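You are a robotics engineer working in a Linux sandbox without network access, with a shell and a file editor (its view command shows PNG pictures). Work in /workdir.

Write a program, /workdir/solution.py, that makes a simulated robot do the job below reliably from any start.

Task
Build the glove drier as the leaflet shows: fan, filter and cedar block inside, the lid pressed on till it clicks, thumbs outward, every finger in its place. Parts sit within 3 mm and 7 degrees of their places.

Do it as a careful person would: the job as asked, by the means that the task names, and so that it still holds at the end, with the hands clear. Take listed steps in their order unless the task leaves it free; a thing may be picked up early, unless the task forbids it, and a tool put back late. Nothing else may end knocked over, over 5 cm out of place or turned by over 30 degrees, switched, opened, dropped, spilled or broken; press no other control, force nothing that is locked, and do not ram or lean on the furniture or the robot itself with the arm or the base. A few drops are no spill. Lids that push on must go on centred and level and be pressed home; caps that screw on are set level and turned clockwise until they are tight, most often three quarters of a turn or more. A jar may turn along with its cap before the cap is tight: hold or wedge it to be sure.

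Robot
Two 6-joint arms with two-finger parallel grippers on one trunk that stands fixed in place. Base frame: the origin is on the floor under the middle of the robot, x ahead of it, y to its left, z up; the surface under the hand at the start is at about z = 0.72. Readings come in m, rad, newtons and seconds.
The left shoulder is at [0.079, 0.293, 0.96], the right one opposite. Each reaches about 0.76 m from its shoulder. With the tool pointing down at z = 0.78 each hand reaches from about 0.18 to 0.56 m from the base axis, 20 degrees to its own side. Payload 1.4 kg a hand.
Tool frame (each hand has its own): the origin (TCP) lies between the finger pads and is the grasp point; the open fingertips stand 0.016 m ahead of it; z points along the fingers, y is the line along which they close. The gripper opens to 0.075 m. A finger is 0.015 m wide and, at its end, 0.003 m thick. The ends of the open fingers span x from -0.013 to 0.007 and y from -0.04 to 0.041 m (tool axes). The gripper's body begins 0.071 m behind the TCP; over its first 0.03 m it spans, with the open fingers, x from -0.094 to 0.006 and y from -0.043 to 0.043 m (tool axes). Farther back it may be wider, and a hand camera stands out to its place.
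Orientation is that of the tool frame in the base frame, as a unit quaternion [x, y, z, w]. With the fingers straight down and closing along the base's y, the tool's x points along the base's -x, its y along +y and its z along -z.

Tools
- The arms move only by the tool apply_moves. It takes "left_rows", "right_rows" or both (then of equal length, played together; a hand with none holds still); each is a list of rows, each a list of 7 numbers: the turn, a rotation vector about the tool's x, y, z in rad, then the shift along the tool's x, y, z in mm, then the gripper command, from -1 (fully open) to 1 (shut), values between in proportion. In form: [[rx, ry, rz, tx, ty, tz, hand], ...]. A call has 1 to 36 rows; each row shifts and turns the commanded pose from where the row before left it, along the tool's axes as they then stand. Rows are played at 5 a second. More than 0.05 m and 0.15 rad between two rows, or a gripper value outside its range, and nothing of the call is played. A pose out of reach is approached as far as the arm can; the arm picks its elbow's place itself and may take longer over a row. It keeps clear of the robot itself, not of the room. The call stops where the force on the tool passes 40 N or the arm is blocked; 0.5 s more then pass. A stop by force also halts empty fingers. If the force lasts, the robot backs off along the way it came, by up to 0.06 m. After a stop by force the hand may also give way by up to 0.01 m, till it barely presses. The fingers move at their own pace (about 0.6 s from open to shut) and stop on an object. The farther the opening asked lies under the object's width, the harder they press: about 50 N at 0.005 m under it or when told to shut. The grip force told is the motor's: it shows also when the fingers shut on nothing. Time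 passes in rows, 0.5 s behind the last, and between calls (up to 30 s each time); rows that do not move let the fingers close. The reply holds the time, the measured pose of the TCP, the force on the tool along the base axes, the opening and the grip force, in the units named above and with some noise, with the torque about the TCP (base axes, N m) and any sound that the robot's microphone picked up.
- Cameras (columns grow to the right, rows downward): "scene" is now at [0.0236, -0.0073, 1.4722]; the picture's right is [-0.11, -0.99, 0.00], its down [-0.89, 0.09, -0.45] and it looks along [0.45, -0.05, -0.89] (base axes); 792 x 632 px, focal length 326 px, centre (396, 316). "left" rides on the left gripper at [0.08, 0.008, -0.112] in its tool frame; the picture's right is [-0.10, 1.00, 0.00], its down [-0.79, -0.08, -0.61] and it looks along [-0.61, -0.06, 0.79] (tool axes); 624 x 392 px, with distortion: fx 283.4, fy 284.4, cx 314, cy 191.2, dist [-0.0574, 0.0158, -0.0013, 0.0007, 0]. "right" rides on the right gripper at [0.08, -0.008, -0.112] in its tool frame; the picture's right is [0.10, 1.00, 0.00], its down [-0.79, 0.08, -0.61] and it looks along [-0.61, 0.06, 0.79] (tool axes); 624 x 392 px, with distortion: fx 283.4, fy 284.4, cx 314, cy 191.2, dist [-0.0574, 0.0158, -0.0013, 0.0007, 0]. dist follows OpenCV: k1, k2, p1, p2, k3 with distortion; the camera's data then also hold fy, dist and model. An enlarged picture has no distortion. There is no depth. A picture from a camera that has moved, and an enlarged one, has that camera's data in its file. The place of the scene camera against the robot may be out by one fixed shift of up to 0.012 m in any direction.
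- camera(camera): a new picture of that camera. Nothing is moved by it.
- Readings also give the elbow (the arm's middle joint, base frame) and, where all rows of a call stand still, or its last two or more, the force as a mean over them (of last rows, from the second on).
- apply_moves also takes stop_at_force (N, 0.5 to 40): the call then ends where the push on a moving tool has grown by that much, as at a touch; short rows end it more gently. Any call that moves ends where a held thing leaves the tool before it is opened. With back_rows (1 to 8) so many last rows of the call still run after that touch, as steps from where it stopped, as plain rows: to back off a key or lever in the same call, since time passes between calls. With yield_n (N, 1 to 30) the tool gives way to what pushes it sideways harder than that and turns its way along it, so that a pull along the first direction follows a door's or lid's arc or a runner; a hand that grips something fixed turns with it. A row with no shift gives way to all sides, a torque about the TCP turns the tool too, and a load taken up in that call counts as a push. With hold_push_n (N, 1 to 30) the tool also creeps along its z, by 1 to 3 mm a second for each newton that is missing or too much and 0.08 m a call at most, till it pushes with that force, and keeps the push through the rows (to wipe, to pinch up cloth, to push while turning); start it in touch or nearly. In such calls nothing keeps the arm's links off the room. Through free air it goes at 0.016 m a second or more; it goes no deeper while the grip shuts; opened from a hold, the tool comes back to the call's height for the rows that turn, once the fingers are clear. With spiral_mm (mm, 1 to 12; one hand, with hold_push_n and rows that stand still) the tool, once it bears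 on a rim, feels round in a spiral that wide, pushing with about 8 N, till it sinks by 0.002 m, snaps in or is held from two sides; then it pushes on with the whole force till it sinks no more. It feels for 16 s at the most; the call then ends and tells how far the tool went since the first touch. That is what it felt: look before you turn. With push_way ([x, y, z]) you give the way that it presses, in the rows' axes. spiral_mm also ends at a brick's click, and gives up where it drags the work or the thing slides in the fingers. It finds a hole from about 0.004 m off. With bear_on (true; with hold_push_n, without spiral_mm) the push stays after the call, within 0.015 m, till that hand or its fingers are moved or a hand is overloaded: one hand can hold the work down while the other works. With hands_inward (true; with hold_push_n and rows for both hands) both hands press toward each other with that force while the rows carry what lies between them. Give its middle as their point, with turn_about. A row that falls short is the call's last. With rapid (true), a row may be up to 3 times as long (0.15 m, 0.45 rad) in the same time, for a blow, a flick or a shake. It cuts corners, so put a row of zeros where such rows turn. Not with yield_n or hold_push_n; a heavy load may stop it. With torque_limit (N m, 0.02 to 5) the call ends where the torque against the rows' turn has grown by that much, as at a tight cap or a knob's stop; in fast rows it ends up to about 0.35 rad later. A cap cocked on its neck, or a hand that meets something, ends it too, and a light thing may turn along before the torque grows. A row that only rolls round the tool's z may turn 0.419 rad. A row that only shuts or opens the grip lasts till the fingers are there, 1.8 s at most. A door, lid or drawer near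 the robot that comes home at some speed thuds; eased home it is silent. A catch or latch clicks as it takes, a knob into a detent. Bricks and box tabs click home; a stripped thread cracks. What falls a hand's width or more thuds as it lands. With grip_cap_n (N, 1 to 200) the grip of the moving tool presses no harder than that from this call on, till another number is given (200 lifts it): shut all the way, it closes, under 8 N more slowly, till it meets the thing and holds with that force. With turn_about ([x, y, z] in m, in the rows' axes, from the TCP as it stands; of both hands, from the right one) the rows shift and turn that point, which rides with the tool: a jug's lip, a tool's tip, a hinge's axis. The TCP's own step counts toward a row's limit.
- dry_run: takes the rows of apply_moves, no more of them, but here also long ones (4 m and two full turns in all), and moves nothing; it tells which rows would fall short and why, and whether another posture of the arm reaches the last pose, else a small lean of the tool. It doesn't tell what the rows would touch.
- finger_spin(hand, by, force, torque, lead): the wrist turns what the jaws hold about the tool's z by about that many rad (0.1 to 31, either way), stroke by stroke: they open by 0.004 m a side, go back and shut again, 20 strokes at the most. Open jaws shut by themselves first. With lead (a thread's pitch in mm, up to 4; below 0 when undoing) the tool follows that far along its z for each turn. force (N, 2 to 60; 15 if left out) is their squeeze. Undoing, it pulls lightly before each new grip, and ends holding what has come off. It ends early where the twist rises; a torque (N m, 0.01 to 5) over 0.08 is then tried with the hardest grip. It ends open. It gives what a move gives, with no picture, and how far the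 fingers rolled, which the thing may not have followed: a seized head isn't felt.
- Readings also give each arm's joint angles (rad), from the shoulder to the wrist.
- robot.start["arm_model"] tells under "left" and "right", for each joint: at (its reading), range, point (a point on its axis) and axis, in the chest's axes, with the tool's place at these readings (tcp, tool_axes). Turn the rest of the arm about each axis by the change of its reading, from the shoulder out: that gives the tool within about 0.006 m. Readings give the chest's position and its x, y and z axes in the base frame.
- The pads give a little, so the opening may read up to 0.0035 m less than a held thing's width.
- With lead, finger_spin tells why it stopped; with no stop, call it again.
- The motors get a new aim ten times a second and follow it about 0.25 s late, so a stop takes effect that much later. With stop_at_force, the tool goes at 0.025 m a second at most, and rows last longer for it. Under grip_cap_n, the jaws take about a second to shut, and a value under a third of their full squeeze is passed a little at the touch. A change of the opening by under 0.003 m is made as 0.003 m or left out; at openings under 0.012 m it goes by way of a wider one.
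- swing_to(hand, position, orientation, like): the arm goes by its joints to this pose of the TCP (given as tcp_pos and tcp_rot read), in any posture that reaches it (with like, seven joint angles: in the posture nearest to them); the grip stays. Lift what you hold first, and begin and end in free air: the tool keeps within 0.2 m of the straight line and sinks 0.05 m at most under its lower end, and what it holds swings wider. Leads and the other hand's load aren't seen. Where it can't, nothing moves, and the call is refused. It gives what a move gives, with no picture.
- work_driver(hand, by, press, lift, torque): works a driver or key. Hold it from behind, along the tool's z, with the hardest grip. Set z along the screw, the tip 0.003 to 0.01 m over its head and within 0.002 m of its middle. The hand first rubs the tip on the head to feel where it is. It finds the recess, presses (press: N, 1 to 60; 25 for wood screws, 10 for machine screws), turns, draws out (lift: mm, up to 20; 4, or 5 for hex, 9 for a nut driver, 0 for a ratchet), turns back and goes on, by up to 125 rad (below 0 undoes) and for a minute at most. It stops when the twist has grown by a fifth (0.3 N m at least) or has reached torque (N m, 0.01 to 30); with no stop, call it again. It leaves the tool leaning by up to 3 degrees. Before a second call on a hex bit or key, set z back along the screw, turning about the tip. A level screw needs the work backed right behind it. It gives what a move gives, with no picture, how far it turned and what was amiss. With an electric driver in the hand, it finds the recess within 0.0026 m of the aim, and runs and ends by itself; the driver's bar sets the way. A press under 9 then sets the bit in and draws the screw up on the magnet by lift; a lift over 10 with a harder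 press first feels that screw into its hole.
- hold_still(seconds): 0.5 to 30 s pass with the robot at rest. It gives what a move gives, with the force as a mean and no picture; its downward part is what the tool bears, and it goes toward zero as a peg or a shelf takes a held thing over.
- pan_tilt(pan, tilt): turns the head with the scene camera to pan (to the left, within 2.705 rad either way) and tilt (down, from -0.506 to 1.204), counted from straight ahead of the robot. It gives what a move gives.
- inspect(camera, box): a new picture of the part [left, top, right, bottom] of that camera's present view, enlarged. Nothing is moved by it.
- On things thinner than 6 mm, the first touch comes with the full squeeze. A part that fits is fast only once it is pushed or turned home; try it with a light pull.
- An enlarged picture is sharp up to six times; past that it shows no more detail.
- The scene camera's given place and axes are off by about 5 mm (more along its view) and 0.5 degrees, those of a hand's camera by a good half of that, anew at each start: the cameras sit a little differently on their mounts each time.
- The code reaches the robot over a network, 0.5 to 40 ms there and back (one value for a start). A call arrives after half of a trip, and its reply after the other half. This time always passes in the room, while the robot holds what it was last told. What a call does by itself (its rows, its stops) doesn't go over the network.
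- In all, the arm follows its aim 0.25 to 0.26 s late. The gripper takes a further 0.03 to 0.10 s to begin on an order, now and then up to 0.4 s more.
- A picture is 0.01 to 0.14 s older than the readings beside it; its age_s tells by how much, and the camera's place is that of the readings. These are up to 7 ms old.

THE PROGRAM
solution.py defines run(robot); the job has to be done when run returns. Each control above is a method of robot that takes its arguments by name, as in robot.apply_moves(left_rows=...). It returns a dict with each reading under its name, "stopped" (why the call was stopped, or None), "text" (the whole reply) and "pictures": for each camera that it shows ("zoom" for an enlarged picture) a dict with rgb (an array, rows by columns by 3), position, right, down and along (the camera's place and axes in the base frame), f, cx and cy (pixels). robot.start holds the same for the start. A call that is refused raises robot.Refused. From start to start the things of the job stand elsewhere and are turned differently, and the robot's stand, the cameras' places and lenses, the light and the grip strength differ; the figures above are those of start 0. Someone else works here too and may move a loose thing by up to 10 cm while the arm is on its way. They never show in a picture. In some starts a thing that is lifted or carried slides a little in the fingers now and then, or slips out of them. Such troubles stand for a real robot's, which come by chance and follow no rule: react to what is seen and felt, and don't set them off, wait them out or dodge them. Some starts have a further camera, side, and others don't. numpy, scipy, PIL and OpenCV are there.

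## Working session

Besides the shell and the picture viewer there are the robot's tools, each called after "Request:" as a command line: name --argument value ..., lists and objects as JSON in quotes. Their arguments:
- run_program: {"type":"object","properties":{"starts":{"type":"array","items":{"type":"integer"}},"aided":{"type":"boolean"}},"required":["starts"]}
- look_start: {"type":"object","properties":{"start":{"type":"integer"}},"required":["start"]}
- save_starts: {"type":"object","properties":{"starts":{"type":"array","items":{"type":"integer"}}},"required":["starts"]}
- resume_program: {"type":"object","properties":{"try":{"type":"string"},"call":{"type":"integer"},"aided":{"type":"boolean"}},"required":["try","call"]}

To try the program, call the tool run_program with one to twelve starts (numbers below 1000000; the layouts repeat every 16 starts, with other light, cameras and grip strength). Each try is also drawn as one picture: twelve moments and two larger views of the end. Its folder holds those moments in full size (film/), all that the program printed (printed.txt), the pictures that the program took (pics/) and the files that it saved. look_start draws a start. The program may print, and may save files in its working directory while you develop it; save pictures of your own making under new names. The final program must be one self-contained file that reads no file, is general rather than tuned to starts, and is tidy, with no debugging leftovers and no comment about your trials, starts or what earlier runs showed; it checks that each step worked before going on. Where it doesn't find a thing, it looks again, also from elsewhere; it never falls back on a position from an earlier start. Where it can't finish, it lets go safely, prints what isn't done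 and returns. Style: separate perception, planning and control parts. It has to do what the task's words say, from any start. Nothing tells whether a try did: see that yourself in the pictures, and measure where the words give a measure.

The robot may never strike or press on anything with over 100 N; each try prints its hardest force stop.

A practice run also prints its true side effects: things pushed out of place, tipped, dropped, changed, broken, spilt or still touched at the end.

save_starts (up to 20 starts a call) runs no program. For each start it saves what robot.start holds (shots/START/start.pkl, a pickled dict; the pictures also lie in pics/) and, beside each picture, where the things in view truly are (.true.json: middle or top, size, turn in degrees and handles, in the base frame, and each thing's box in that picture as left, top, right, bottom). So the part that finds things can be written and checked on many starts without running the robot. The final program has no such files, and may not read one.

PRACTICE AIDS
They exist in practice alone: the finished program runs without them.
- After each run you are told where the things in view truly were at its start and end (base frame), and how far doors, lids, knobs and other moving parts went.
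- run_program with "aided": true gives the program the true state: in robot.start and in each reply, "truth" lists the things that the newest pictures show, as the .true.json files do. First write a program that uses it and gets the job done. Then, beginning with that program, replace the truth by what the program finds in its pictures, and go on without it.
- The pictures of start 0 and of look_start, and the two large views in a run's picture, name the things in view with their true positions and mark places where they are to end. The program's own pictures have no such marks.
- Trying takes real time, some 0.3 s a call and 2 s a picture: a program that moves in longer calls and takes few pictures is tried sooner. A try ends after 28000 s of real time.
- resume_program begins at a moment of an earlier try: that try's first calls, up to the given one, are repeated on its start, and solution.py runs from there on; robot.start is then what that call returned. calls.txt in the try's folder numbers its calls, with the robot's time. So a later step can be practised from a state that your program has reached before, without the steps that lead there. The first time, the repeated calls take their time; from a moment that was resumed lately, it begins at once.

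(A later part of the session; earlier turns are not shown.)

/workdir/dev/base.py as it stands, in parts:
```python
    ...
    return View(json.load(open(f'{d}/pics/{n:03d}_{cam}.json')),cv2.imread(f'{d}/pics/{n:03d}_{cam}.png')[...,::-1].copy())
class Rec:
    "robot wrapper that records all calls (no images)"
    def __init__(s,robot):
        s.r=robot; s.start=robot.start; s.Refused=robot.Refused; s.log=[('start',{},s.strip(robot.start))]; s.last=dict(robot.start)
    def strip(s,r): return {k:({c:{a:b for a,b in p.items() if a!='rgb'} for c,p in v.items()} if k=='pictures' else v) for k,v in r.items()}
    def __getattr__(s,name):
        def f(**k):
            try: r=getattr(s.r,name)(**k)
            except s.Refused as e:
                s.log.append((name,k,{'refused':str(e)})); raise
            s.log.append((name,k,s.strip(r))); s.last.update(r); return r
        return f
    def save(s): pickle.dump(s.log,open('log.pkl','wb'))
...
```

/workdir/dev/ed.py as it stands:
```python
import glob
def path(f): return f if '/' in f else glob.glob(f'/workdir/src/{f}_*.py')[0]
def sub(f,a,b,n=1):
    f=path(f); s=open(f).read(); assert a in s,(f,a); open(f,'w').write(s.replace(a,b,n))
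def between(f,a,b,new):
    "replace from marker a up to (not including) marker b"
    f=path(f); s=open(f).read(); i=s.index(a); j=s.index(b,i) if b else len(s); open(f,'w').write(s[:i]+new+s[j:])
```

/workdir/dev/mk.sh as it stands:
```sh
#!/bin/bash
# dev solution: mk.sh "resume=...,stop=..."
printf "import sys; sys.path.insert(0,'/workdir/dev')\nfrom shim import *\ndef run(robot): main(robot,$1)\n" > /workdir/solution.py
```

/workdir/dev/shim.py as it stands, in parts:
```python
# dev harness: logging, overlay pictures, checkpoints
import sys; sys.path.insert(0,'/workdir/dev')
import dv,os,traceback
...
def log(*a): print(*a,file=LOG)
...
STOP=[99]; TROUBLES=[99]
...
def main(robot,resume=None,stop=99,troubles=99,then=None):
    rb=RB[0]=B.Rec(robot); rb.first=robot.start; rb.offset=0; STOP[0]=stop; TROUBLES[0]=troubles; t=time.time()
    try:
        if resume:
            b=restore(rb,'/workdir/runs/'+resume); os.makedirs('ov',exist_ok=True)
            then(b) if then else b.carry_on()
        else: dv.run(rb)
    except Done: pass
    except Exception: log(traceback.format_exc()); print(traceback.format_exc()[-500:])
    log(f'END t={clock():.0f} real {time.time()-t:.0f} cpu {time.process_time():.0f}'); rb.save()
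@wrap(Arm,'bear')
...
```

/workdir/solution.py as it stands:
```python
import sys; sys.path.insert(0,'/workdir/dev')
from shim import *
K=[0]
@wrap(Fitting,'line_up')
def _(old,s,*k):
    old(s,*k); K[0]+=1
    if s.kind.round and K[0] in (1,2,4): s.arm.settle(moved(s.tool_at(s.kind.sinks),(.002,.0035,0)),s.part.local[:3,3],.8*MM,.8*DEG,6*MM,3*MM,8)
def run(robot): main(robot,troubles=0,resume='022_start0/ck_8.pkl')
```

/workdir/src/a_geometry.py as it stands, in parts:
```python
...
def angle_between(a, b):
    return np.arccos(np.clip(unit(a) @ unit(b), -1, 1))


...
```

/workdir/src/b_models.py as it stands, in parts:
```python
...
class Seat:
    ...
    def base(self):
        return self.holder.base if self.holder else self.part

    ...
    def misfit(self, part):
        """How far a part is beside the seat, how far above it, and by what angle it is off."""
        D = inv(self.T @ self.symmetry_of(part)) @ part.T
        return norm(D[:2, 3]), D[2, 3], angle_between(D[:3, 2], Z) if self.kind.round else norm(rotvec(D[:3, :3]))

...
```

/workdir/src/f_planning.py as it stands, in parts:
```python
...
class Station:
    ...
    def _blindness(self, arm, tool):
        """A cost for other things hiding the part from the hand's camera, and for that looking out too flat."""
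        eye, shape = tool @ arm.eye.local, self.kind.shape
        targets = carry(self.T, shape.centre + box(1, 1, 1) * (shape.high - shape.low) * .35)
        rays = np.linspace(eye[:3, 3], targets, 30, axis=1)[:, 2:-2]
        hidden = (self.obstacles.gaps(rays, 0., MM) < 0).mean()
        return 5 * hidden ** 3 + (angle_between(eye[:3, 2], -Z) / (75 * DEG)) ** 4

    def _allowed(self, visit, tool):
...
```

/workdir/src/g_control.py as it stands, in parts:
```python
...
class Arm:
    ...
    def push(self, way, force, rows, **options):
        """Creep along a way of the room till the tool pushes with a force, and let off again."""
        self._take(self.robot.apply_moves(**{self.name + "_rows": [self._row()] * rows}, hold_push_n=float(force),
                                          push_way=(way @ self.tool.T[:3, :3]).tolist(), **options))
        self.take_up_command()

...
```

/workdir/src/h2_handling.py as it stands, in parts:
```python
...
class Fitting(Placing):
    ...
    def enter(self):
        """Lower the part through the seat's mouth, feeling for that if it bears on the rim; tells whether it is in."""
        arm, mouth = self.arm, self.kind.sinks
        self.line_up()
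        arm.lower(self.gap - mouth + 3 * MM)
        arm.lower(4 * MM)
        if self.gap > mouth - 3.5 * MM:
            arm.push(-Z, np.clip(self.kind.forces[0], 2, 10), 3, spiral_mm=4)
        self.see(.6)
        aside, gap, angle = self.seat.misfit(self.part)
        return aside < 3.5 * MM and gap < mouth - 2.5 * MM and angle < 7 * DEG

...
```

View /tmp/a.png

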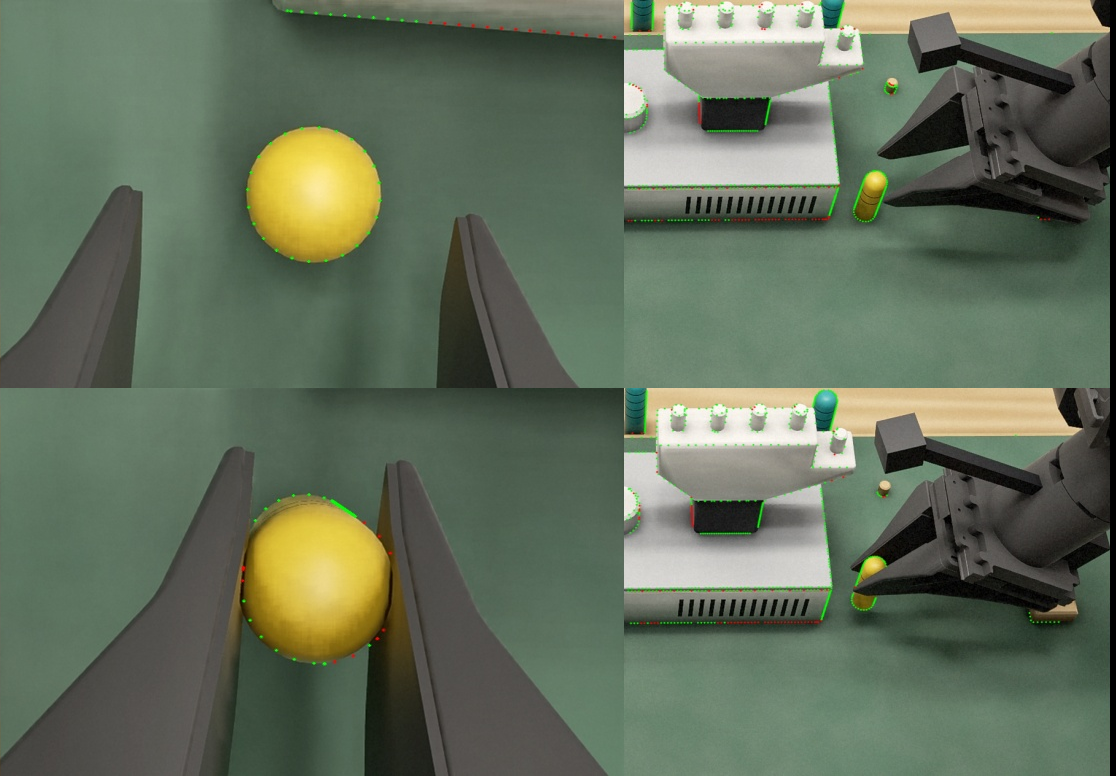

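```bash
cd /workdir; python3 - <<'E'
import sys; sys.path.insert(0,'/workdir/dev')
from ed import *
sub('f','''and for that looking out too flat."""''','''and for that looking too flat or too steeply."""''')
sub('f','''        return 5 * hidden ** 3 + (angle_between(eye[:3, 2], -Z) / (75 * DEG)) ** 4
''','''        slant = angle_between(eye[:3, 2], -Z) / DEG
        return 5 * hidden ** 3 + (max(slant - 50, 0) / 25) ** 2 + (max(32 - slant, 0) / 30) ** 2 * self.kind.round
''')
sub('h2','''        if self.gap > mouth - 3.5 * MM:
            arm.push(-Z, np.clip(self.kind.forces[0], 2, 10), 3, spiral_mm=4)
''','''        if self.gap > mouth - 3.5 * MM and self.seat.misfit(self.part)[0] < 3 * MM:
            arm.push(-Z, np.clip(self.kind.push, 2, 10), 3, spiral_mm=4 if self.kind.push else 3)
''')
sub('dev/base.py','''            try: r=getattr(s.r,name)(**k)
''','''            import time; t=time.time()
            try: r=getattr(s.r,name)(**k); e=TIMES.setdefault(name+k.get('camera','')[:1],[0,0]); e[0]+=1; e[1]+=time.time()-t
''')
sub('dev/base.py','class Rec:','TIMES={}\nclass Rec:')
sub('dev/shim.py',"""cpu {time.process_time():.0f}')""","""cpu {time.process_time():.0f}',{k:(n,round(x)) for k,(n,x) in B.TIMES.items()})""")
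E
cat > dev/sm.sh <<'E'
#!/bin/bash
# short summary of runs: sm.sh 026
for d in /workdir/runs/$1_start*; do echo "$(basename $d): seated $(grep -c seated $d/log.txt) spirals $(grep -c spiral $d/log.txt) stops $(grep -c STOP $d/log.txt) closer $(grep -c '  closer' $d/log.txt) last $(grep '^==' $d/log.txt | tail -1 | cut -c4-22) $(grep END $d/log.txt | cut -c1-${2:-32})"; done
E
chmod +x dev/sm.sh; dev/mk.sh "troubles=2"
```

```text
(no output)
```

Request:
run_program --starts '[1,2]' --aided true

```text
start 1: the program ran to its end; ended at 5 s after 10 calls; force stops 0; side effects: none; picture: runs/026_start1/film.png
truly, at the start (base frame, m): glove drier base middle [0.42, -0.1, 0.752], turned -90.0 degrees; fan wheel middle [0.369, 0.139, 0.741], turned -14.0 degrees; air filter middle [0.428, -0.499, 0.744], turned 171.0 degrees; cedar block middle [0.182, -0.364, 0.738], turned 98.0 degrees; wrist tube middle [0.231, 0.227, 0.758], turned 166.0 degrees; drier palm middle [0.247, 0.33, 0.768], turned -173.0 degrees; little finger tube middle [0.546, 0.207, 0.745], turned 111.0 degrees; medium finger tube middle [0.217, 0.175, 0.761], turned 180.0 degrees; long finger tube middle [0.475, 0.095, 0.766], turned -90.0 degrees; medium finger tube middle [0.51, 0.171, 0.761], turned -155.0 degrees; thumb tube middle [0.295, 0.182, 0.753], turned -61.0 degrees; wrist tube middle [0.375, -0.291, 0.758], turned 162.0 degrees; drier palm middle [0.375, -0.414, 0.768], turned -90.0 degrees; little finger tube middle [0.368, -0.508, 0.754], turned 3.0 degrees; medium finger tube middle [0.514, 0.006, 0.761], turned -121.0 degrees; long finger tube middle [0.475, -0.495, 0.766], turned -90.0 degrees
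truly, at the end (base frame, m): glove drier base middle [0.42, -0.1, 0.752], turned -90.0 degrees; fan wheel middle [0.369, 0.139, 0.741], turned -14.0 degrees; air filter middle [0.428, -0.499, 0.744], turned 171.0 degrees; cedar block middle [0.182, -0.364, 0.738], turned 98.0 degrees; wrist tube middle [0.231, 0.227, 0.758], turned 166.0 degrees; drier palm middle [0.247, 0.33, 0.768], turned -173.0 degrees; little finger tube middle [0.546, 0.207, 0.745], turned 111.0 degrees; medium finger tube middle [0.217, 0.175, 0.761], turned 180.0 degrees; long finger tube middle [0.475, 0.095, 0.766], turned -90.0 degrees; medium finger tube middle [0.51, 0.171, 0.761], turned -155.0 degrees; thumb tube middle [0.295, 0.182, 0.753], turned -61.0 degrees; wrist tube middle [0.375, -0.291, 0.758], turned 162.0 degrees; drier palm middle [0.375, -0.414, 0.768], turned -90.0 degrees; little finger tube middle [0.368, -0.508, 0.754], turned 3.0 degrees; medium finger tube middle [0.514, 0.006, 0.761], turned -121.0 degrees; long finger tube middle [0.475, -0.495, 0.766], turned -90.0 degrees
giving up: the mat's edges aren't where its felt is
not done: cedar block, filter, fan, lid, left wrist tube, right wrist tube, left palm, right palm, left thumb, left little finger, left ring finger, left index finger, left middle finger, right thumb, right little finger, right ring finger, right index finger, right middle finger

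start 2: the program ran to its end; ended at 314 s after 305 calls; force stops 0; side effects: none; picture: runs/026_start2/film.png
truly, at the start (base frame, m): glove drier base middle [0.42, -0.05, 0.752], turned -90.0 degrees; fan wheel middle [0.212, 0.259, 0.741], turned 27.0 degrees; air filter middle [0.363, -0.259, 0.744], turned -4.0 degrees; cedar block middle [0.309, -0.336, 0.741], turned 118.0 degrees; wrist tube middle [0.495, 0.376, 0.758], turned -1.0 degrees; drier palm middle [0.311, 0.315, 0.768], turned 99.0 degrees; little finger tube middle [0.576, 0.104, 0.745], turned 81.0 degrees; medium finger tube middle [0.349, 0.156, 0.761], turned 112.0 degrees; long finger tube middle [0.475, 0.145, 0.766], turned -90.0 degrees; medium finger tube middle [0.42, 0.251, 0.761], turned -119.0 degrees; thumb tube middle [0.314, 0.221, 0.753], turned -21.0 degrees; wrist tube middle [0.308, -0.233, 0.758], turned -24.0 degrees; little finger tube middle [0.363, -0.461, 0.754], turned -109.0 degrees; medium finger tube middle [0.525, 0.058, 0.761], turned -116.0 degrees; long finger tube middle [0.475, -0.445, 0.766], turned -90.0 degrees; medium finger tube middle [0.489, -0.245, 0.761], turned 118.0 degrees
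truly, at the end (base frame, m): glove drier base middle [0.42, -0.05, 0.752], turned -90.0 degrees; fan wheel middle [0.212, 0.259, 0.741], turned 27.0 degrees; air filter middle [0.42, -0.13, 0.752], turned 90.0 degrees; cedar block middle [0.42, 0.038, 0.749], turned -90.0 degrees; wrist tube middle [0.495, 0.376, 0.758], turned -1.0 degrees; drier palm middle [0.311, 0.315, 0.768], turned 99.0 degrees; little finger tube middle [0.576, 0.104, 0.745], turned 81.0 degrees; medium finger tube middle [0.349, 0.156, 0.761], turned 112.0 degrees; long finger tube middle [0.475, 0.145, 0.766], turned -90.0 degrees; medium finger tube middle [0.42, 0.251, 0.761], turned -119.0 degrees; thumb tube middle [0.314, 0.221, 0.753], turned -21.0 degrees; wrist tube middle [0.308, -0.233, 0.758], turned -24.0 degrees; drier palm middle [0.264, -0.544, 0.734], turned -17.0 degrees; little finger tube middle [0.363, -0.461, 0.754], turned -109.0 degrees; medium finger tube middle [0.525, 0.058, 0.761], turned -116.0 degrees; long finger tube middle [0.475, -0.445, 0.766], turned -90.0 degrees
fan: the fan isn't seen where it was
fan: the fan isn't seen where it was
fan: the fan isn't seen where it was
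```

```bash
cd /workdir; dev/sm.sh 026 220
```

```text
026_start1: seated 0 spirals 0 stops 0 closer 0 last  END t=5 real 7 cpu 1 {'pan_tilt': (1, 1), 'cameras': (1, 1), 'apply_moves': (2, 2), 'inspects': (6, 3)}
026_start2: seated 2 spirals 0 stops 3 closer 12 last fan t=302 fan@[211. END t=314 real 331 cpu 57 {'pan_tilt': (1, 1), 'cameras': (1, 1), 'apply_moves': (96, 194), 'inspects': (56, 28), 'inspectl': (26, 11), 'inspectr': (50, 20), 'dry_run': (73, 20), 'swing_to': (2, 2)}
```

```bash
cd /workdir; wc src/*.py dev/*.py; ls runs | tail -8; cat dev/mk.sh dev/sm.sh dev/ed.py
```

```text
   266   1199   9883 src/a_geometry.py
   237   1625  11662 src/b_models.py
   148    966   6829 src/c_kinematics.py
   327   2140  17642 src/d_fitting.py
   143    966   7938 src/e1_world.py
   235   1790  14408 src/e2_survey.py
    91    634   4812 src/e3_looks.py
   346   2528  19065 src/f_planning.py
   239   1495  12661 src/g_control.py
   126    622   6029 src/h1_workplace.py
   220   1148   9785 src/h2_handling.py
   144    655   6372 src/h3_job.py
    50    228   3376 dev/ba.py
   143    485   7486 dev/base.py
    24    118   1670 dev/dv.py
     7     42    398 dev/ed.py
    14     63    860 dev/jl.py
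     9     44    605 dev/jw.py
    12     51    869 dev/p1.py
    42    118   3604 dev/pshapes.py
    26    172   2542 dev/s1.py
    16     60   1163 dev/s2.py
   110    445   6226 dev/shim.py
    12     36    485 dev/sol_insert.py
    24     85   1696 dev/t1.py
    34    126   2281 dev/t2.py
    28    124   2400 dev/t3.py
    15     57   1095 dev/t4.py
    23     71   1257 dev/t5.py
    24    123   1609 dev/t6.py
    34    114   2279 dev/t7.py
    20     86   1293 dev/t8.py
  3189  18416 170280 total
020_start0
021_start0
022_start0
023_start0
024_start0
025_start0
026_start1
026_start2
#!/bin/bash
# dev solution: mk.sh "resume=...,stop=..."
printf "import sys; sys.path.insert(0,'/workdir/dev')\nfrom shim import *\ndef run(robot): main(robot,$1)\n" > /workdir/solution.py
#!/bin/bash
# short summary of runs: sm.sh 026
for d in /workdir/runs/$1_start*; do echo "$(basename $d): seated $(grep -c seated $d/log.txt) spirals $(grep -c spiral $d/log.txt) stops $(grep -c STOP $d/log.txt) closer $(grep -c '  closer' $d/log.txt) last $(grep '^==' $d/log.txt | tail -1 | cut -c4-22) $(grep END $d/log.txt | cut -c1-${2:-32})"; done
import glob
def path(f): return f if '/' in f else glob.glob(f'/workdir/src/{f}_*.py')[0]
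def sub(f,a,b,n=1):
    f=path(f); s=open(f).read(); assert a in s,(f,a); open(f,'w').write(s.replace(a,b,n))
def between(f,a,b,new):
    "replace from marker a up to (not including) marker b"
    f=path(f); s=open(f).read(); i=s.index(a); j=s.index(b,i) if b else len(s); open(f,'w').write(s[:i]+new+s[j:])
```

```bash
cd /workdir; cat src/a_*.py src/b_*.py
```

```text
import itertools

import cv2
import numpy as np
from scipy.optimize import least_squares
from scipy.spatial import ConvexHull, HalfspaceIntersection
from scipy.spatial.transform import Rotation

MM = 1e-3
DEG = np.pi / 180
X, Y, Z = np.eye(3)


class Trouble(Exception):
    """A step did not work out; the message says what was seen or felt."""


def note(*what):
    """Progress report."""
    print(*what)


# ======================================================================================
# Geometry: rigid poses and convex solids
# ======================================================================================

def norm(v):
    return np.sqrt((np.asarray(v, float) ** 2).sum(-1))


def unit(v):
    return np.asarray(v, float) / np.maximum(norm(v), 1e-12)[..., None]


def rot(vector):
    return cv2.Rodrigues(np.asarray(vector, float))[0]


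def rotvec(R):
    return Rotation.from_matrix(R).as_rotvec()


def pose(R=None, p=(0, 0, 0)):
    T = np.eye(4)
    T[:3, 3] = p
    if R is not None:
        T[:3, :3] = R
    return T


def shift(x, y, z):
    return pose(None, (x, y, z))


def turn(axis, angle):
    return pose(rot(np.asarray(axis) * angle))


def inv(T):
    return pose(T[:3, :3].T, -T[:3, :3].T @ T[:3, 3])


def rigid(T):
    """T with the rounding errors taken out of its rotation."""
    R = T[:3, :3]
    return pose(1.5 * R - .5 * R @ R.T @ R, T[:3, 3])


def carry(T, points):
    return np.asarray(points) @ T[:3, :3].T + T[:3, 3]


def moved(T, by):
    """T shifted along the axes of its parent frame."""
    return pose(T[:3, :3], T[:3, 3] + by)


def twisted(T, x):
    """T shifted by x[:3] and turned by x[3:], both in its own axes."""
    return T @ pose(rot(x[3:]), x[:3])


def twist(A, B):
    """The inverse of twisted: what takes A to B."""
    D = inv(A) @ B
    return np.r_[D[:3, 3], rotvec(D[:3, :3])]


def blend(A, B, t):
    return twisted(A, twist(A, B) * t)


def angle_between(a, b):
    return np.arccos(np.clip(unit(a) @ unit(b), -1, 1))


def aligning(a, b):
    """The least rotation that takes direction a to direction b."""
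    axis = np.cross(a, b)
    if norm(axis) < 1e-9:
        axis = np.cross(a, X if abs(unit(a)[0]) < .9 else Y)
    return rot(unit(axis) * angle_between(a, b))


def yaw_of(T):
    return np.arctan2(T[1, 0] - T[0, 1], T[0, 0] + T[1, 1])


def hull_faces(points):
    """Planes (normal, offset) of the convex hull, and its edges as (start, end, face, face)."""
    hull = ConvexHull(points)
    planes, face_of = [], []
    for equation in hull.equations:
        same = np.flatnonzero(np.abs(np.reshape(planes, (-1, 4)) - equation).max(1) < 1e-6)
        face_of.append(same[0] if len(same) else len(planes))
        if not len(same):
            planes.append(equation)
    edges = [(*points[np.delete(hull.simplices[i], k)], face_of[i], face_of[j])
             for i, around in enumerate(hull.neighbors) for k, j in enumerate(around)
             if i < j and face_of[i] != face_of[j]]
    return np.array(planes), edges


class Solid:
    """The convex hull of points given in mm, with edges rounded by `radius` mm.

    `traced` solids lend their edges to pose fitting; `paint` is a flat mark with no bulk.
    """

    def __init__(self, points, colour, radius=0., traced=True, paint=False):
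        points = np.array(points, float) * MM
        self.colour, self.radius, self.traced, self.paint = np.array(colour, float), radius * MM, traced, paint
        self.planes, self.edges = hull_faces(points)
        self.corners = points[ConvexHull(points).vertices]
        self.normals = self.planes[:, :3]
        if radius:
            core = HalfspaceIntersection(self.planes + [0, 0, 0, self.radius], self.corners.mean(0))
            planes, self.edges = hull_faces(np.unique(core.intersections.round(10), axis=0))
            self.normals = planes[:, :3]


def box(x, y, z):
    """Corners of a box; a single number stands for a range from minus to plus that."""
    return np.array(list(itertools.product(*[(-r, r) if np.isscalar(r) else r for r in (x, y, z)])), float)


def lathe(profile, at=(0, 0), sides=24):
    """Points of a body turned about a vertical axis, from (radius, height) pairs."""
    angles = (np.arange(sides) + .5) * 2 * np.pi / sides
    grow = 2 / (1 + np.cos(np.pi / sides))
    return np.array([(at[0] + r * grow * np.cos(a), at[1] + r * grow * np.sin(a), z)
                     for r, z in profile for a in angles])


def slab(outline, x):
    """Points of an outline in (y, z), drawn out along x."""
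    return np.array([(side, y, z) for side in ((-x, x) if np.isscalar(x) else x) for y, z in outline], float)


class Shape:
    """A union of convex solids, with points along its edges and over its skin."""

    def __init__(self, solids, step=1.5 * MM):
        self.solids = solids
        self.bulk = [s for s in solids if not s.paint]
        self.planes = np.vstack([s.planes for s in solids])
        self.starts = np.cumsum([0] + [len(s.planes) for s in solids[:-1]])
        self.owner = np.repeat(np.arange(len(solids)), [len(s.planes) for s in solids])
        self.colours = np.array([s.colour for s in solids])
        self.corners = np.vstack([s.corners for s in solids])
        self.low, self.high = self.corners.min(0), self.corners.max(0)
        self.centre = (self.low + self.high) / 2
        self.reach = norm(self.corners - self.centre).max()
        self._sample_edges(step)
        self._skins = {}

    def _sample_edges(self, step):
        rows = [np.zeros((0, 14))]
        for index, solid in enumerate(self.solids):
            for a, b, f, g in solid.edges if solid.traced else ():
                length = norm(b - a)
                count = int(np.clip(round(length / step), 1, 120))
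                if length > .2 * MM:
                    along = a + (b - a) * (np.arange(count)[:, None] + .5) / count
                    rest = np.r_[(b - a) / length, solid.normals[f], solid.normals[g], solid.radius, index]
                    rows.append(np.c_[along, np.tile(rest, (count, 1))])
        rows = np.vstack(rows)
        points, normals, radius, index = rows[:, :3], rows[:, 6:12].reshape(-1, 2, 3), rows[:, 12], rows[:, 13].astype(int)
        bare = np.zeros((len(rows), 2), bool)
        for k in (0, 1):
            inward = -unit(normals[:, 1 - k] - normals[:, k] * (normals[:, 0] * normals[:, 1]).sum(1)[:, None])
            depth = self.depths(points + normals[:, k] * (radius[:, None] + .05 * MM) + inward * .2 * MM)
            depth[np.arange(len(rows)), index] = 1
            depth[:, [s.paint for s in self.solids]] = 1
            bare[:, k] = depth.min(1) > 0
        keep = bare.any(1)
        self.edge_points, self.edge_ways, self.edge_normals = points[keep], rows[keep, 3:6], normals[keep]
        self.edge_radius, self.edge_solid, self.edge_bare = radius[keep], index[keep], bare[keep]

    def depths(self, points):
        """For each point and solid, a lower bound of the distance (negative inside)."""
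        return np.maximum.reduceat(points @ self.planes[:, :3].T + self.planes[:, 3], self.starts, axis=1)

    def distance(self, points):
        return self.depths(points).min(1)

    def cast(self, origin, ways, skip):
        """Where rays first meet a solid other than `skip`: distance, solid and face normal."""
        height = (self.planes[:, :3] @ origin + self.planes[:, 3]).astype(np.float32)
        slope = (ways @ self.planes[:, :3].T).astype(np.float32)
        with np.errstate(divide="ignore", invalid="ignore"):
            t = -height / slope
        entry = np.where(slope < 0, t, np.float32(-9))
        enter = np.maximum.reduceat(entry, self.starts, axis=1)
        leave = np.minimum.reduceat(np.where(slope < 0, np.float32(9), t), self.starts, axis=1)
        enter[~((enter < leave) & (enter > 0)) | (skip[:, None] == np.arange(len(self.solids)))] = np.inf
        solid = enter.argmin(1)
        face = np.where(self.owner == solid[:, None], entry, -np.inf).argmax(1)
        return enter.min(1), solid, self.planes[face, :3]

    def skin(self, spacing):
        """Points about `spacing` apart that cover the surface, corners included."""
        if spacing not in self._skins:
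            points = []
            for solid in self.bulk:
                for a, b, c in solid.corners[ConvexHull(solid.corners).simplices]:
                    n = int(np.ceil(max(norm(b - a), norm(c - a), norm(c - b)) / spacing * 1.5))
                    i, j = np.triu_indices(n + 1)
                    points.append(a + np.outer(i / n, b - a) + np.outer(1 - j / n, c - a))
            points = np.vstack(points)
            points = points[self.distance(points) > -.3 * MM]
            points = points[np.argsort(-norm(points - self.centre))]
            self._skins[spacing] = points[np.unique(np.floor(points / spacing), axis=0, return_index=True)[1]]
        return self._skins[spacing]


class Frame:
    """A pose that hangs from a parent frame; with a shape, it is a body of the scene."""

    def __init__(self, local=None, parent=None, shape=None, name=""):
        self.local = np.eye(4) if local is None else local
        self.parent, self.shape, self.name = parent, shape, name

    @property
    def T(self):
        return self.local if self.parent is None else self.parent.T @ self.local

    @T.setter
    def T(self, T):
        self.local = rigid(T if self.parent is None else inv(self.parent.T) @ T)

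    @property
    def middle(self):
        return carry(self.T, self.shape.centre)

    def hang_from(self, parent):
        T = self.T
        self.parent = parent
        self.T = T

    def hangs_from(self, other):
        return self is other or (self.parent is not None and self.parent.hangs_from(other))

    def copy(self):
        """A free-standing snapshot of this frame."""
        return Frame(self.T, None, self.shape, self.name)
# ======================================================================================
# Models: the parts, their surroundings and the gripper (sizes in mm)
# ======================================================================================

WHITE, GREY, BLACK = (228, 228, 226), (175, 175, 178), (46, 46, 48)
WOOD, FELT = (192, 164, 117), (75, 99, 80)
MAT_THICKNESS = 9 * MM
OPEN = 75 * MM


def peg(radius, low, high, at=(0, 0)):
    return lathe([(radius, low), (radius, high - 1), (radius - 1, high)], at, 16)


def spigot(x, y, low, high, at=(0, 0)):
    return np.r_[box(x, y, (low, high - 1.2)), box(x - 1.2, y - 1.2, (high - 1.2, high))] + (*at, 0)


def mat_shape():
    solids = [Solid(box((-230.3, 110), 440.3, (-9, -.1)), WOOD), Solid(box((-226.2, 105.8), 436.2, (-1, 0)), FELT)]
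    for side in (1, -1):
        solids += [Solid(peg(4, 0, 10, (55, side * y)), WOOD) for y in range(195, 400, 50)]
        solids.append(Solid(spigot(8.6, 14.6, 0, 12.2, (-45, side * 300)), WOOD))
    solids += [Solid(box((-165, -125), (y - 3, y + 3), (0, 8.2)), WOOD) for y in (-362.4, -378)]
    return Shape(solids, 3 * MM)


def base_shape():
    solids = [Solid(box(51, 136, (0, 8)), WHITE, traced=False), Solid(lathe([(19, 8), (19, 12.2)], sides=32), BLACK),
              Solid(peg(2.6, 12.2, 34.3), (120, 120, 120))]
    for s in (1, -1):
        solids += [Solid(box((s * 50.8, s * 55), 140, (0, 46)), WHITE, .6),
                   Solid(box(55, (s * 135.8, s * 140), (0, 46)), WHITE, .6),
                   Solid(box(18.5, (88 + s * 25.6, 88 + s * 28.5), (8, 16)), WHITE)]
        for t in (1, -1):
            solids += [Solid(box((t * 15.6, t * 18.5), (88 + s * 12.2, 88 + s * 25.6), (8, 16)), WHITE),
                       Solid(box((t * 43, t * 50.8), (-80 + s * 4.3, -80 + s * 8.5), (8, 35.3)), WHITE)]
    return Shape(solids, 2 * MM)


def lid_shape():
    solids = [Solid(box(55, 140, (0, 4)), GREY, .6), Solid(box(50.5, 135.5, (-7, 0)), GREY, traced=False),
              Solid(lathe([(14, 4), (14, 22.4), (12.2, 24.2)], sides=32), WHITE)]
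    for y in (72, -72):
        solids += [Solid(spigot(9, 15, 4, 22, (0, y)), (150, 150, 153)),
                   Solid(box(4.9, (y - 10.9, y + 10.9), (21, 22.05)), BLACK, paint=True)]
    return Shape(solids, 2 * MM)


def wrist_shape():
    return Shape([Solid(box(15, 22, (0, 40.2)), BLACK, 4.7), Solid(spigot(9, 15, 40.2, 58), (66, 66, 68))])


def palm_shape():
    foot = box(14, 21.8, (0, 5.4))
    solids = [Solid(np.r_[foot, box(14, 48, (31, 61))], WHITE, .6),
              Solid(np.r_[foot, box(14, (21.8, 75.2), (29.7, 37))], WHITE, .6),
              Solid(peg(4.4, 37, 54, (0, 64.2)), WHITE)]
    return Shape(solids + [Solid(peg(4.4, 61, 78, (0, y)), WHITE) for y in (-36, -12, 12, 36)])


def filter_shape():
    mesh = [Solid(box(46.9, (s * 3, s * 4.05), (3.6, 26.4)), (205, 205, 208), paint=True) for s in (1, -1)]
    return Shape([Solid(box(50.5, 4, (0, 30)), (45, 125, 200), .5)] + mesh)


def fan_shape():
    return Shape([Solid(lathe([(28, 0), (28, 24)], sides=48), BLACK),
                  Solid(lathe([(22, 23), (22, 24.05)], sides=32), (22, 22, 22), paint=True)])


def tube_shape(radius, height, colour):
    dome = [(radius * np.cos(a), height - radius * (1 - np.sin(a))) for a in np.radians([0, 18, 36, 54, 72, 86])]
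    return Shape([Solid(lathe([(radius, 0)] + dome), colour)])


def finger_shape(side):
    """A finger in the tool's axes, with its pad at y = 0."""
    def cut(z, back, front, inner, outer):
        return box((back, front), (side * inner, side * outer), (z, z))

    tip, waist, root = cut(15.4, -5.7, 6.5, 0, 2.8), cut(-12, -29, 7.4, .8, 7.1), cut(-54, -62, 8.8, 2.7, 23)
    heel = np.r_[root, cut(-66, -90, 8, 2.7, 24), cut(-49, -90, -62, 2.7, 22), cut(-38, -60, -50, 2.7, 17)]
    return Shape([Solid(np.r_[tip, waist], BLACK), Solid(np.r_[waist, root], BLACK), Solid(heel, BLACK, traced=False)], MM)


def block(x, y, z, colour=BLACK):
    """A box that only hides things or stands in the way."""
    return Shape([Solid(box(x, y, z), colour, traced=False)])


FINGERS = [finger_shape(1), finger_shape(-1)]
GRIPPER = Shape([Solid(points, BLACK, traced=False)
                 for points in (box((-94, 8), 45, (-92, -66)), lathe([(31, -170), (31, -92)], (-44, 0), 12))])
CAMERA_MOUNT = Shape([Solid(np.r_[box((66, 104), 24, (-136, -98)), box((-20, 0), 14, (-135, -110))], BLACK, traced=False)])
LIMBS = {1: block(45, 45, (0, 300)), 2: block((-45, 285), 45, (-20, 105)), 3: block(42, 42, (-110, 30))}
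PLATE = Shape([Solid(box((-300, 154), 407, (885, 893)), (70, 70, 70))])
TRUNK = Shape([Solid(box((-300, 163), 416, (850, 902)), BLACK, traced=False),
               Solid(box((-300, 140), 407, (0, 850)), BLACK, traced=False)])


class Grasp:
    """Where the tool stands in a part's axes, how wide the part is there and what speaks against it."""

    def __init__(self, T, width, cost):
        self.T, self.width, self.cost = T, width, cost


def grasps_across(axis, width, spots, angles, cost=0., down=-Z):
    """Grasps that close along `axis`, coming in at the given angles from the direction `down`."""
    grasps = []
    for spot, angle, sign in itertools.product(spots, angles, (1, -1)):
        y, z = axis * sign, rot(axis * angle * DEG) @ down
        grasps.append(Grasp(pose(np.c_[np.cross(y, z), y, z], np.array(spot) * MM), width * MM, cost))
    return grasps


def leans(most, step=7.5):
    return np.arange(-most, most + 1, step)


class Kind:
    """A sort of part.

    `order` turns about its z leave it as it was. It can rest with any of `ups` pointing upward.
    Over the last `sinks` mm it is guided into its seat, where it is pushed with the first of the `forces` that will do.
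    """

    def __init__(self, name, shape, hue, order, ups, grasps=(), sinks=0, forces=(5, 10), squeeze=200):
        self.name, self.shape, self.hue, self.ups, self.grasps = name, shape, hue, ups, grasps
        self.sinks, self.forces, self.push, self.squeeze = sinks * MM, forces, forces[0], squeeze
        self.round, self.large = order > 4, shape.reach > .1
        self.symmetries = np.array([turn(Z, 2 * np.pi * k / order) for k in range(order)])

    def off_rest(self, up):
        """The angle between a direction in the part's axes and the nearest that is upward when it rests."""
        if self.round:
            up = np.array([norm(up[:2]), 0, up[2]])
        return min(angle_between(up, sign * rest) for rest in self.ups for sign in (1, -1))

    def resting(self, up, yaw, place):
        """The pose with `up` upward, in which the part's middle is over `place` and it rests at that height."""
        R = rot(Z * yaw) @ aligning(up, Z)
        low = (self.shape.corners @ R.T)[:, 2].min()
        return pose(R, np.r_[place[:2] - (R @ self.shape.centre)[:2], place[2] - low])


def tube_kind(name, radius, height, hue, colour):
    grasps = [grasp for depth, cost in ((radius + 10, 0), (radius + 5, .4))
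              for grasp in grasps_across(Y, 2 * radius, [(0, 0, height - depth)], np.arange(0, 91, 7.5), cost)]
    return Kind(name, tube_shape(radius, height, colour), hue, 24, [Z, X], grasps, 17, (0, 2, 6))


BASE = Kind("base", base_shape(), "white", 1, [Z])
CEDAR = Kind("cedar block", Shape([Solid(box(15, 25, (0, 24)), (180, 88, 55), 1.2)]), "rust", 2, [Z, X, Y],
             grasps_across(X, 30, [(0, 0, 20)], leans(67.5)) + grasps_across(Y, 50, [(0, 0, 25.5)], leans(67.5), .3),
             8)
FILTER = Kind("filter", filter_shape(), "blue", 2, [Z, Y, X],
              grasps_across(Y, 8, [(0, 0, 26)], leans(60))
              + grasps_across(Y, 8, [(30, 0, 23)], np.arange(30, 61, 7.5), 1)
              + grasps_across(Z, 30, [(25, 0, 15)], leans(60, 15), 1, -X)
              + grasps_across(Z, 30, [(25, 12, 15), (25, -12, 15)], leans(60, 15), 1, -X),
              38)
FAN = Kind("fan", fan_shape(), "black", 24, [Z, X],
           grasps_across(Y, 56, [(0, 0, 20)], np.arange(0, 68, 7.5)), 22, squeeze=25)
LID = Kind("lid", lid_shape(), "white", 2, [Z],
           [grasp for k in range(12) for grasp in grasps_across(rot(Z * k * 15 * DEG) @ Y, 28, [(0, 0, 22.5)], leans(30))],
           6, (30,))
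WRIST_TUBE = Kind("wrist tube", wrist_shape(), "black", 2, [Z, X, Y],
                  grasps_across(X, 30, [(0, 0, 32)], leans(67.5)) + grasps_across(Y, 44, [(0, 0, 32)], leans(67.5), .1),
                  18, (8, 16, 27))
PALM = Kind("palm", palm_shape(), "white", 1, [Z, X, -X],
            grasps_across(X, 28, [(0, 0, 53)], leans(67.5)) + grasps_across(Y, 32.8, [(0, 0, 79)], leans(60), 1.5),
            18, (8, 16, 27))
THUMB = tube_kind("thumb", 9, 48, "rust", (235, 120, 40))
LITTLE = tube_kind("little finger", 7.5, 50, "yellow", (232, 200, 50))
MEDIUM = tube_kind("medium finger", 8, 64, "teal", (35, 160, 160))
LONG = tube_kind("long finger", 8, 75, "purple", (125, 70, 175))


class Part(Frame):
    def __init__(self, kind, T):
        super().__init__(T, None, kind.shape, kind.name)
        self.kind = kind
        self.doubtful = False

    def keep_spin(self, before):
        """Take back a round part's turn about its own axis since it stood at `before`: no picture tells it."""
        if self.kind.round:
            self.local = pose(aligning(before[:3, 2], self.local[:3, 2]) @ before[:3, :3], self.local[:3, 3])


class Seat:
    """A place in the drier for one part of a kind, given in the axes of the part that holds it."""

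    def __init__(self, name, kind, holder=None, at=(0, 0, 0), yaw=0):
        self.name, self.kind, self.holder = name, kind, holder
        self.local = pose(rot(Z * yaw), np.array(at) * MM)
        self.part, self.presses, self.clicked = None, 0, False

    @property
    def T(self):
        return self.holder.part.T @ self.local

    @property
    def base(self):
        return self.holder.base if self.holder else self.part

    def symmetry_of(self, part):
        """The turn of the seat that brings it nearest to how a part stands."""
        return max(self.kind.symmetries, key=lambda S: np.trace(inv(self.T @ S) @ part.T))

    def misfit(self, part):
        """How far a part is beside the seat, how far above it, and by what angle it is off."""
        D = inv(self.T @ self.symmetry_of(part)) @ part.T
        return norm(D[:2, 3]), D[2, 3], angle_between(D[:3, 2], Z) if self.kind.round else norm(rotvec(D[:3, :3]))

    def guides(self, part):
        """Whether a part is far enough in to need no more than a push."""
        aside, gap, angle = self.misfit(part)
        return part.kind is self.kind and aside < 2.5 * MM and angle < 5 * DEG and -3 * MM < gap < self.kind.sinks * .6


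def leaflet_steps():
    """The base's seat, and the other seats in the leaflet's order; a hand's fingers go in shortest first."""
    base = Seat("base", BASE)
    lid = Seat("lid", LID, base, (0, 0, 47))
    steps = [Seat("cedar block", CEDAR, base, (0, 88, 8)), Seat("filter", FILTER, base, (0, -80, 8)),
             Seat("fan", FAN, base, (0, 0, 12.2)), lid]
    wrists = {"left": Seat("left wrist tube", WRIST_TUBE, lid, (0, 72, 4)),
              "right": Seat("right wrist tube", WRIST_TUBE, lid, (0, -72, 4), np.pi)}
    palms = {side: Seat(f"{side} palm", PALM, wrist, (0, 0, 40.2)) for side, wrist in wrists.items()}
    fingers = [("thumb", THUMB, 64.2, 38.5), ("little finger", LITTLE, -36, 61.6), ("ring finger", MEDIUM, -12, 61.6),
               ("index finger", MEDIUM, 36, 61.6), ("middle finger", LONG, 12, 61.6)]
    steps += [*wrists.values(), *palms.values()]
    steps += [Seat(f"{side} {name}", kind, palm, (0, y, z)) for side, palm in palms.items() for name, kind, y, z in fingers]
    return base, steps
```

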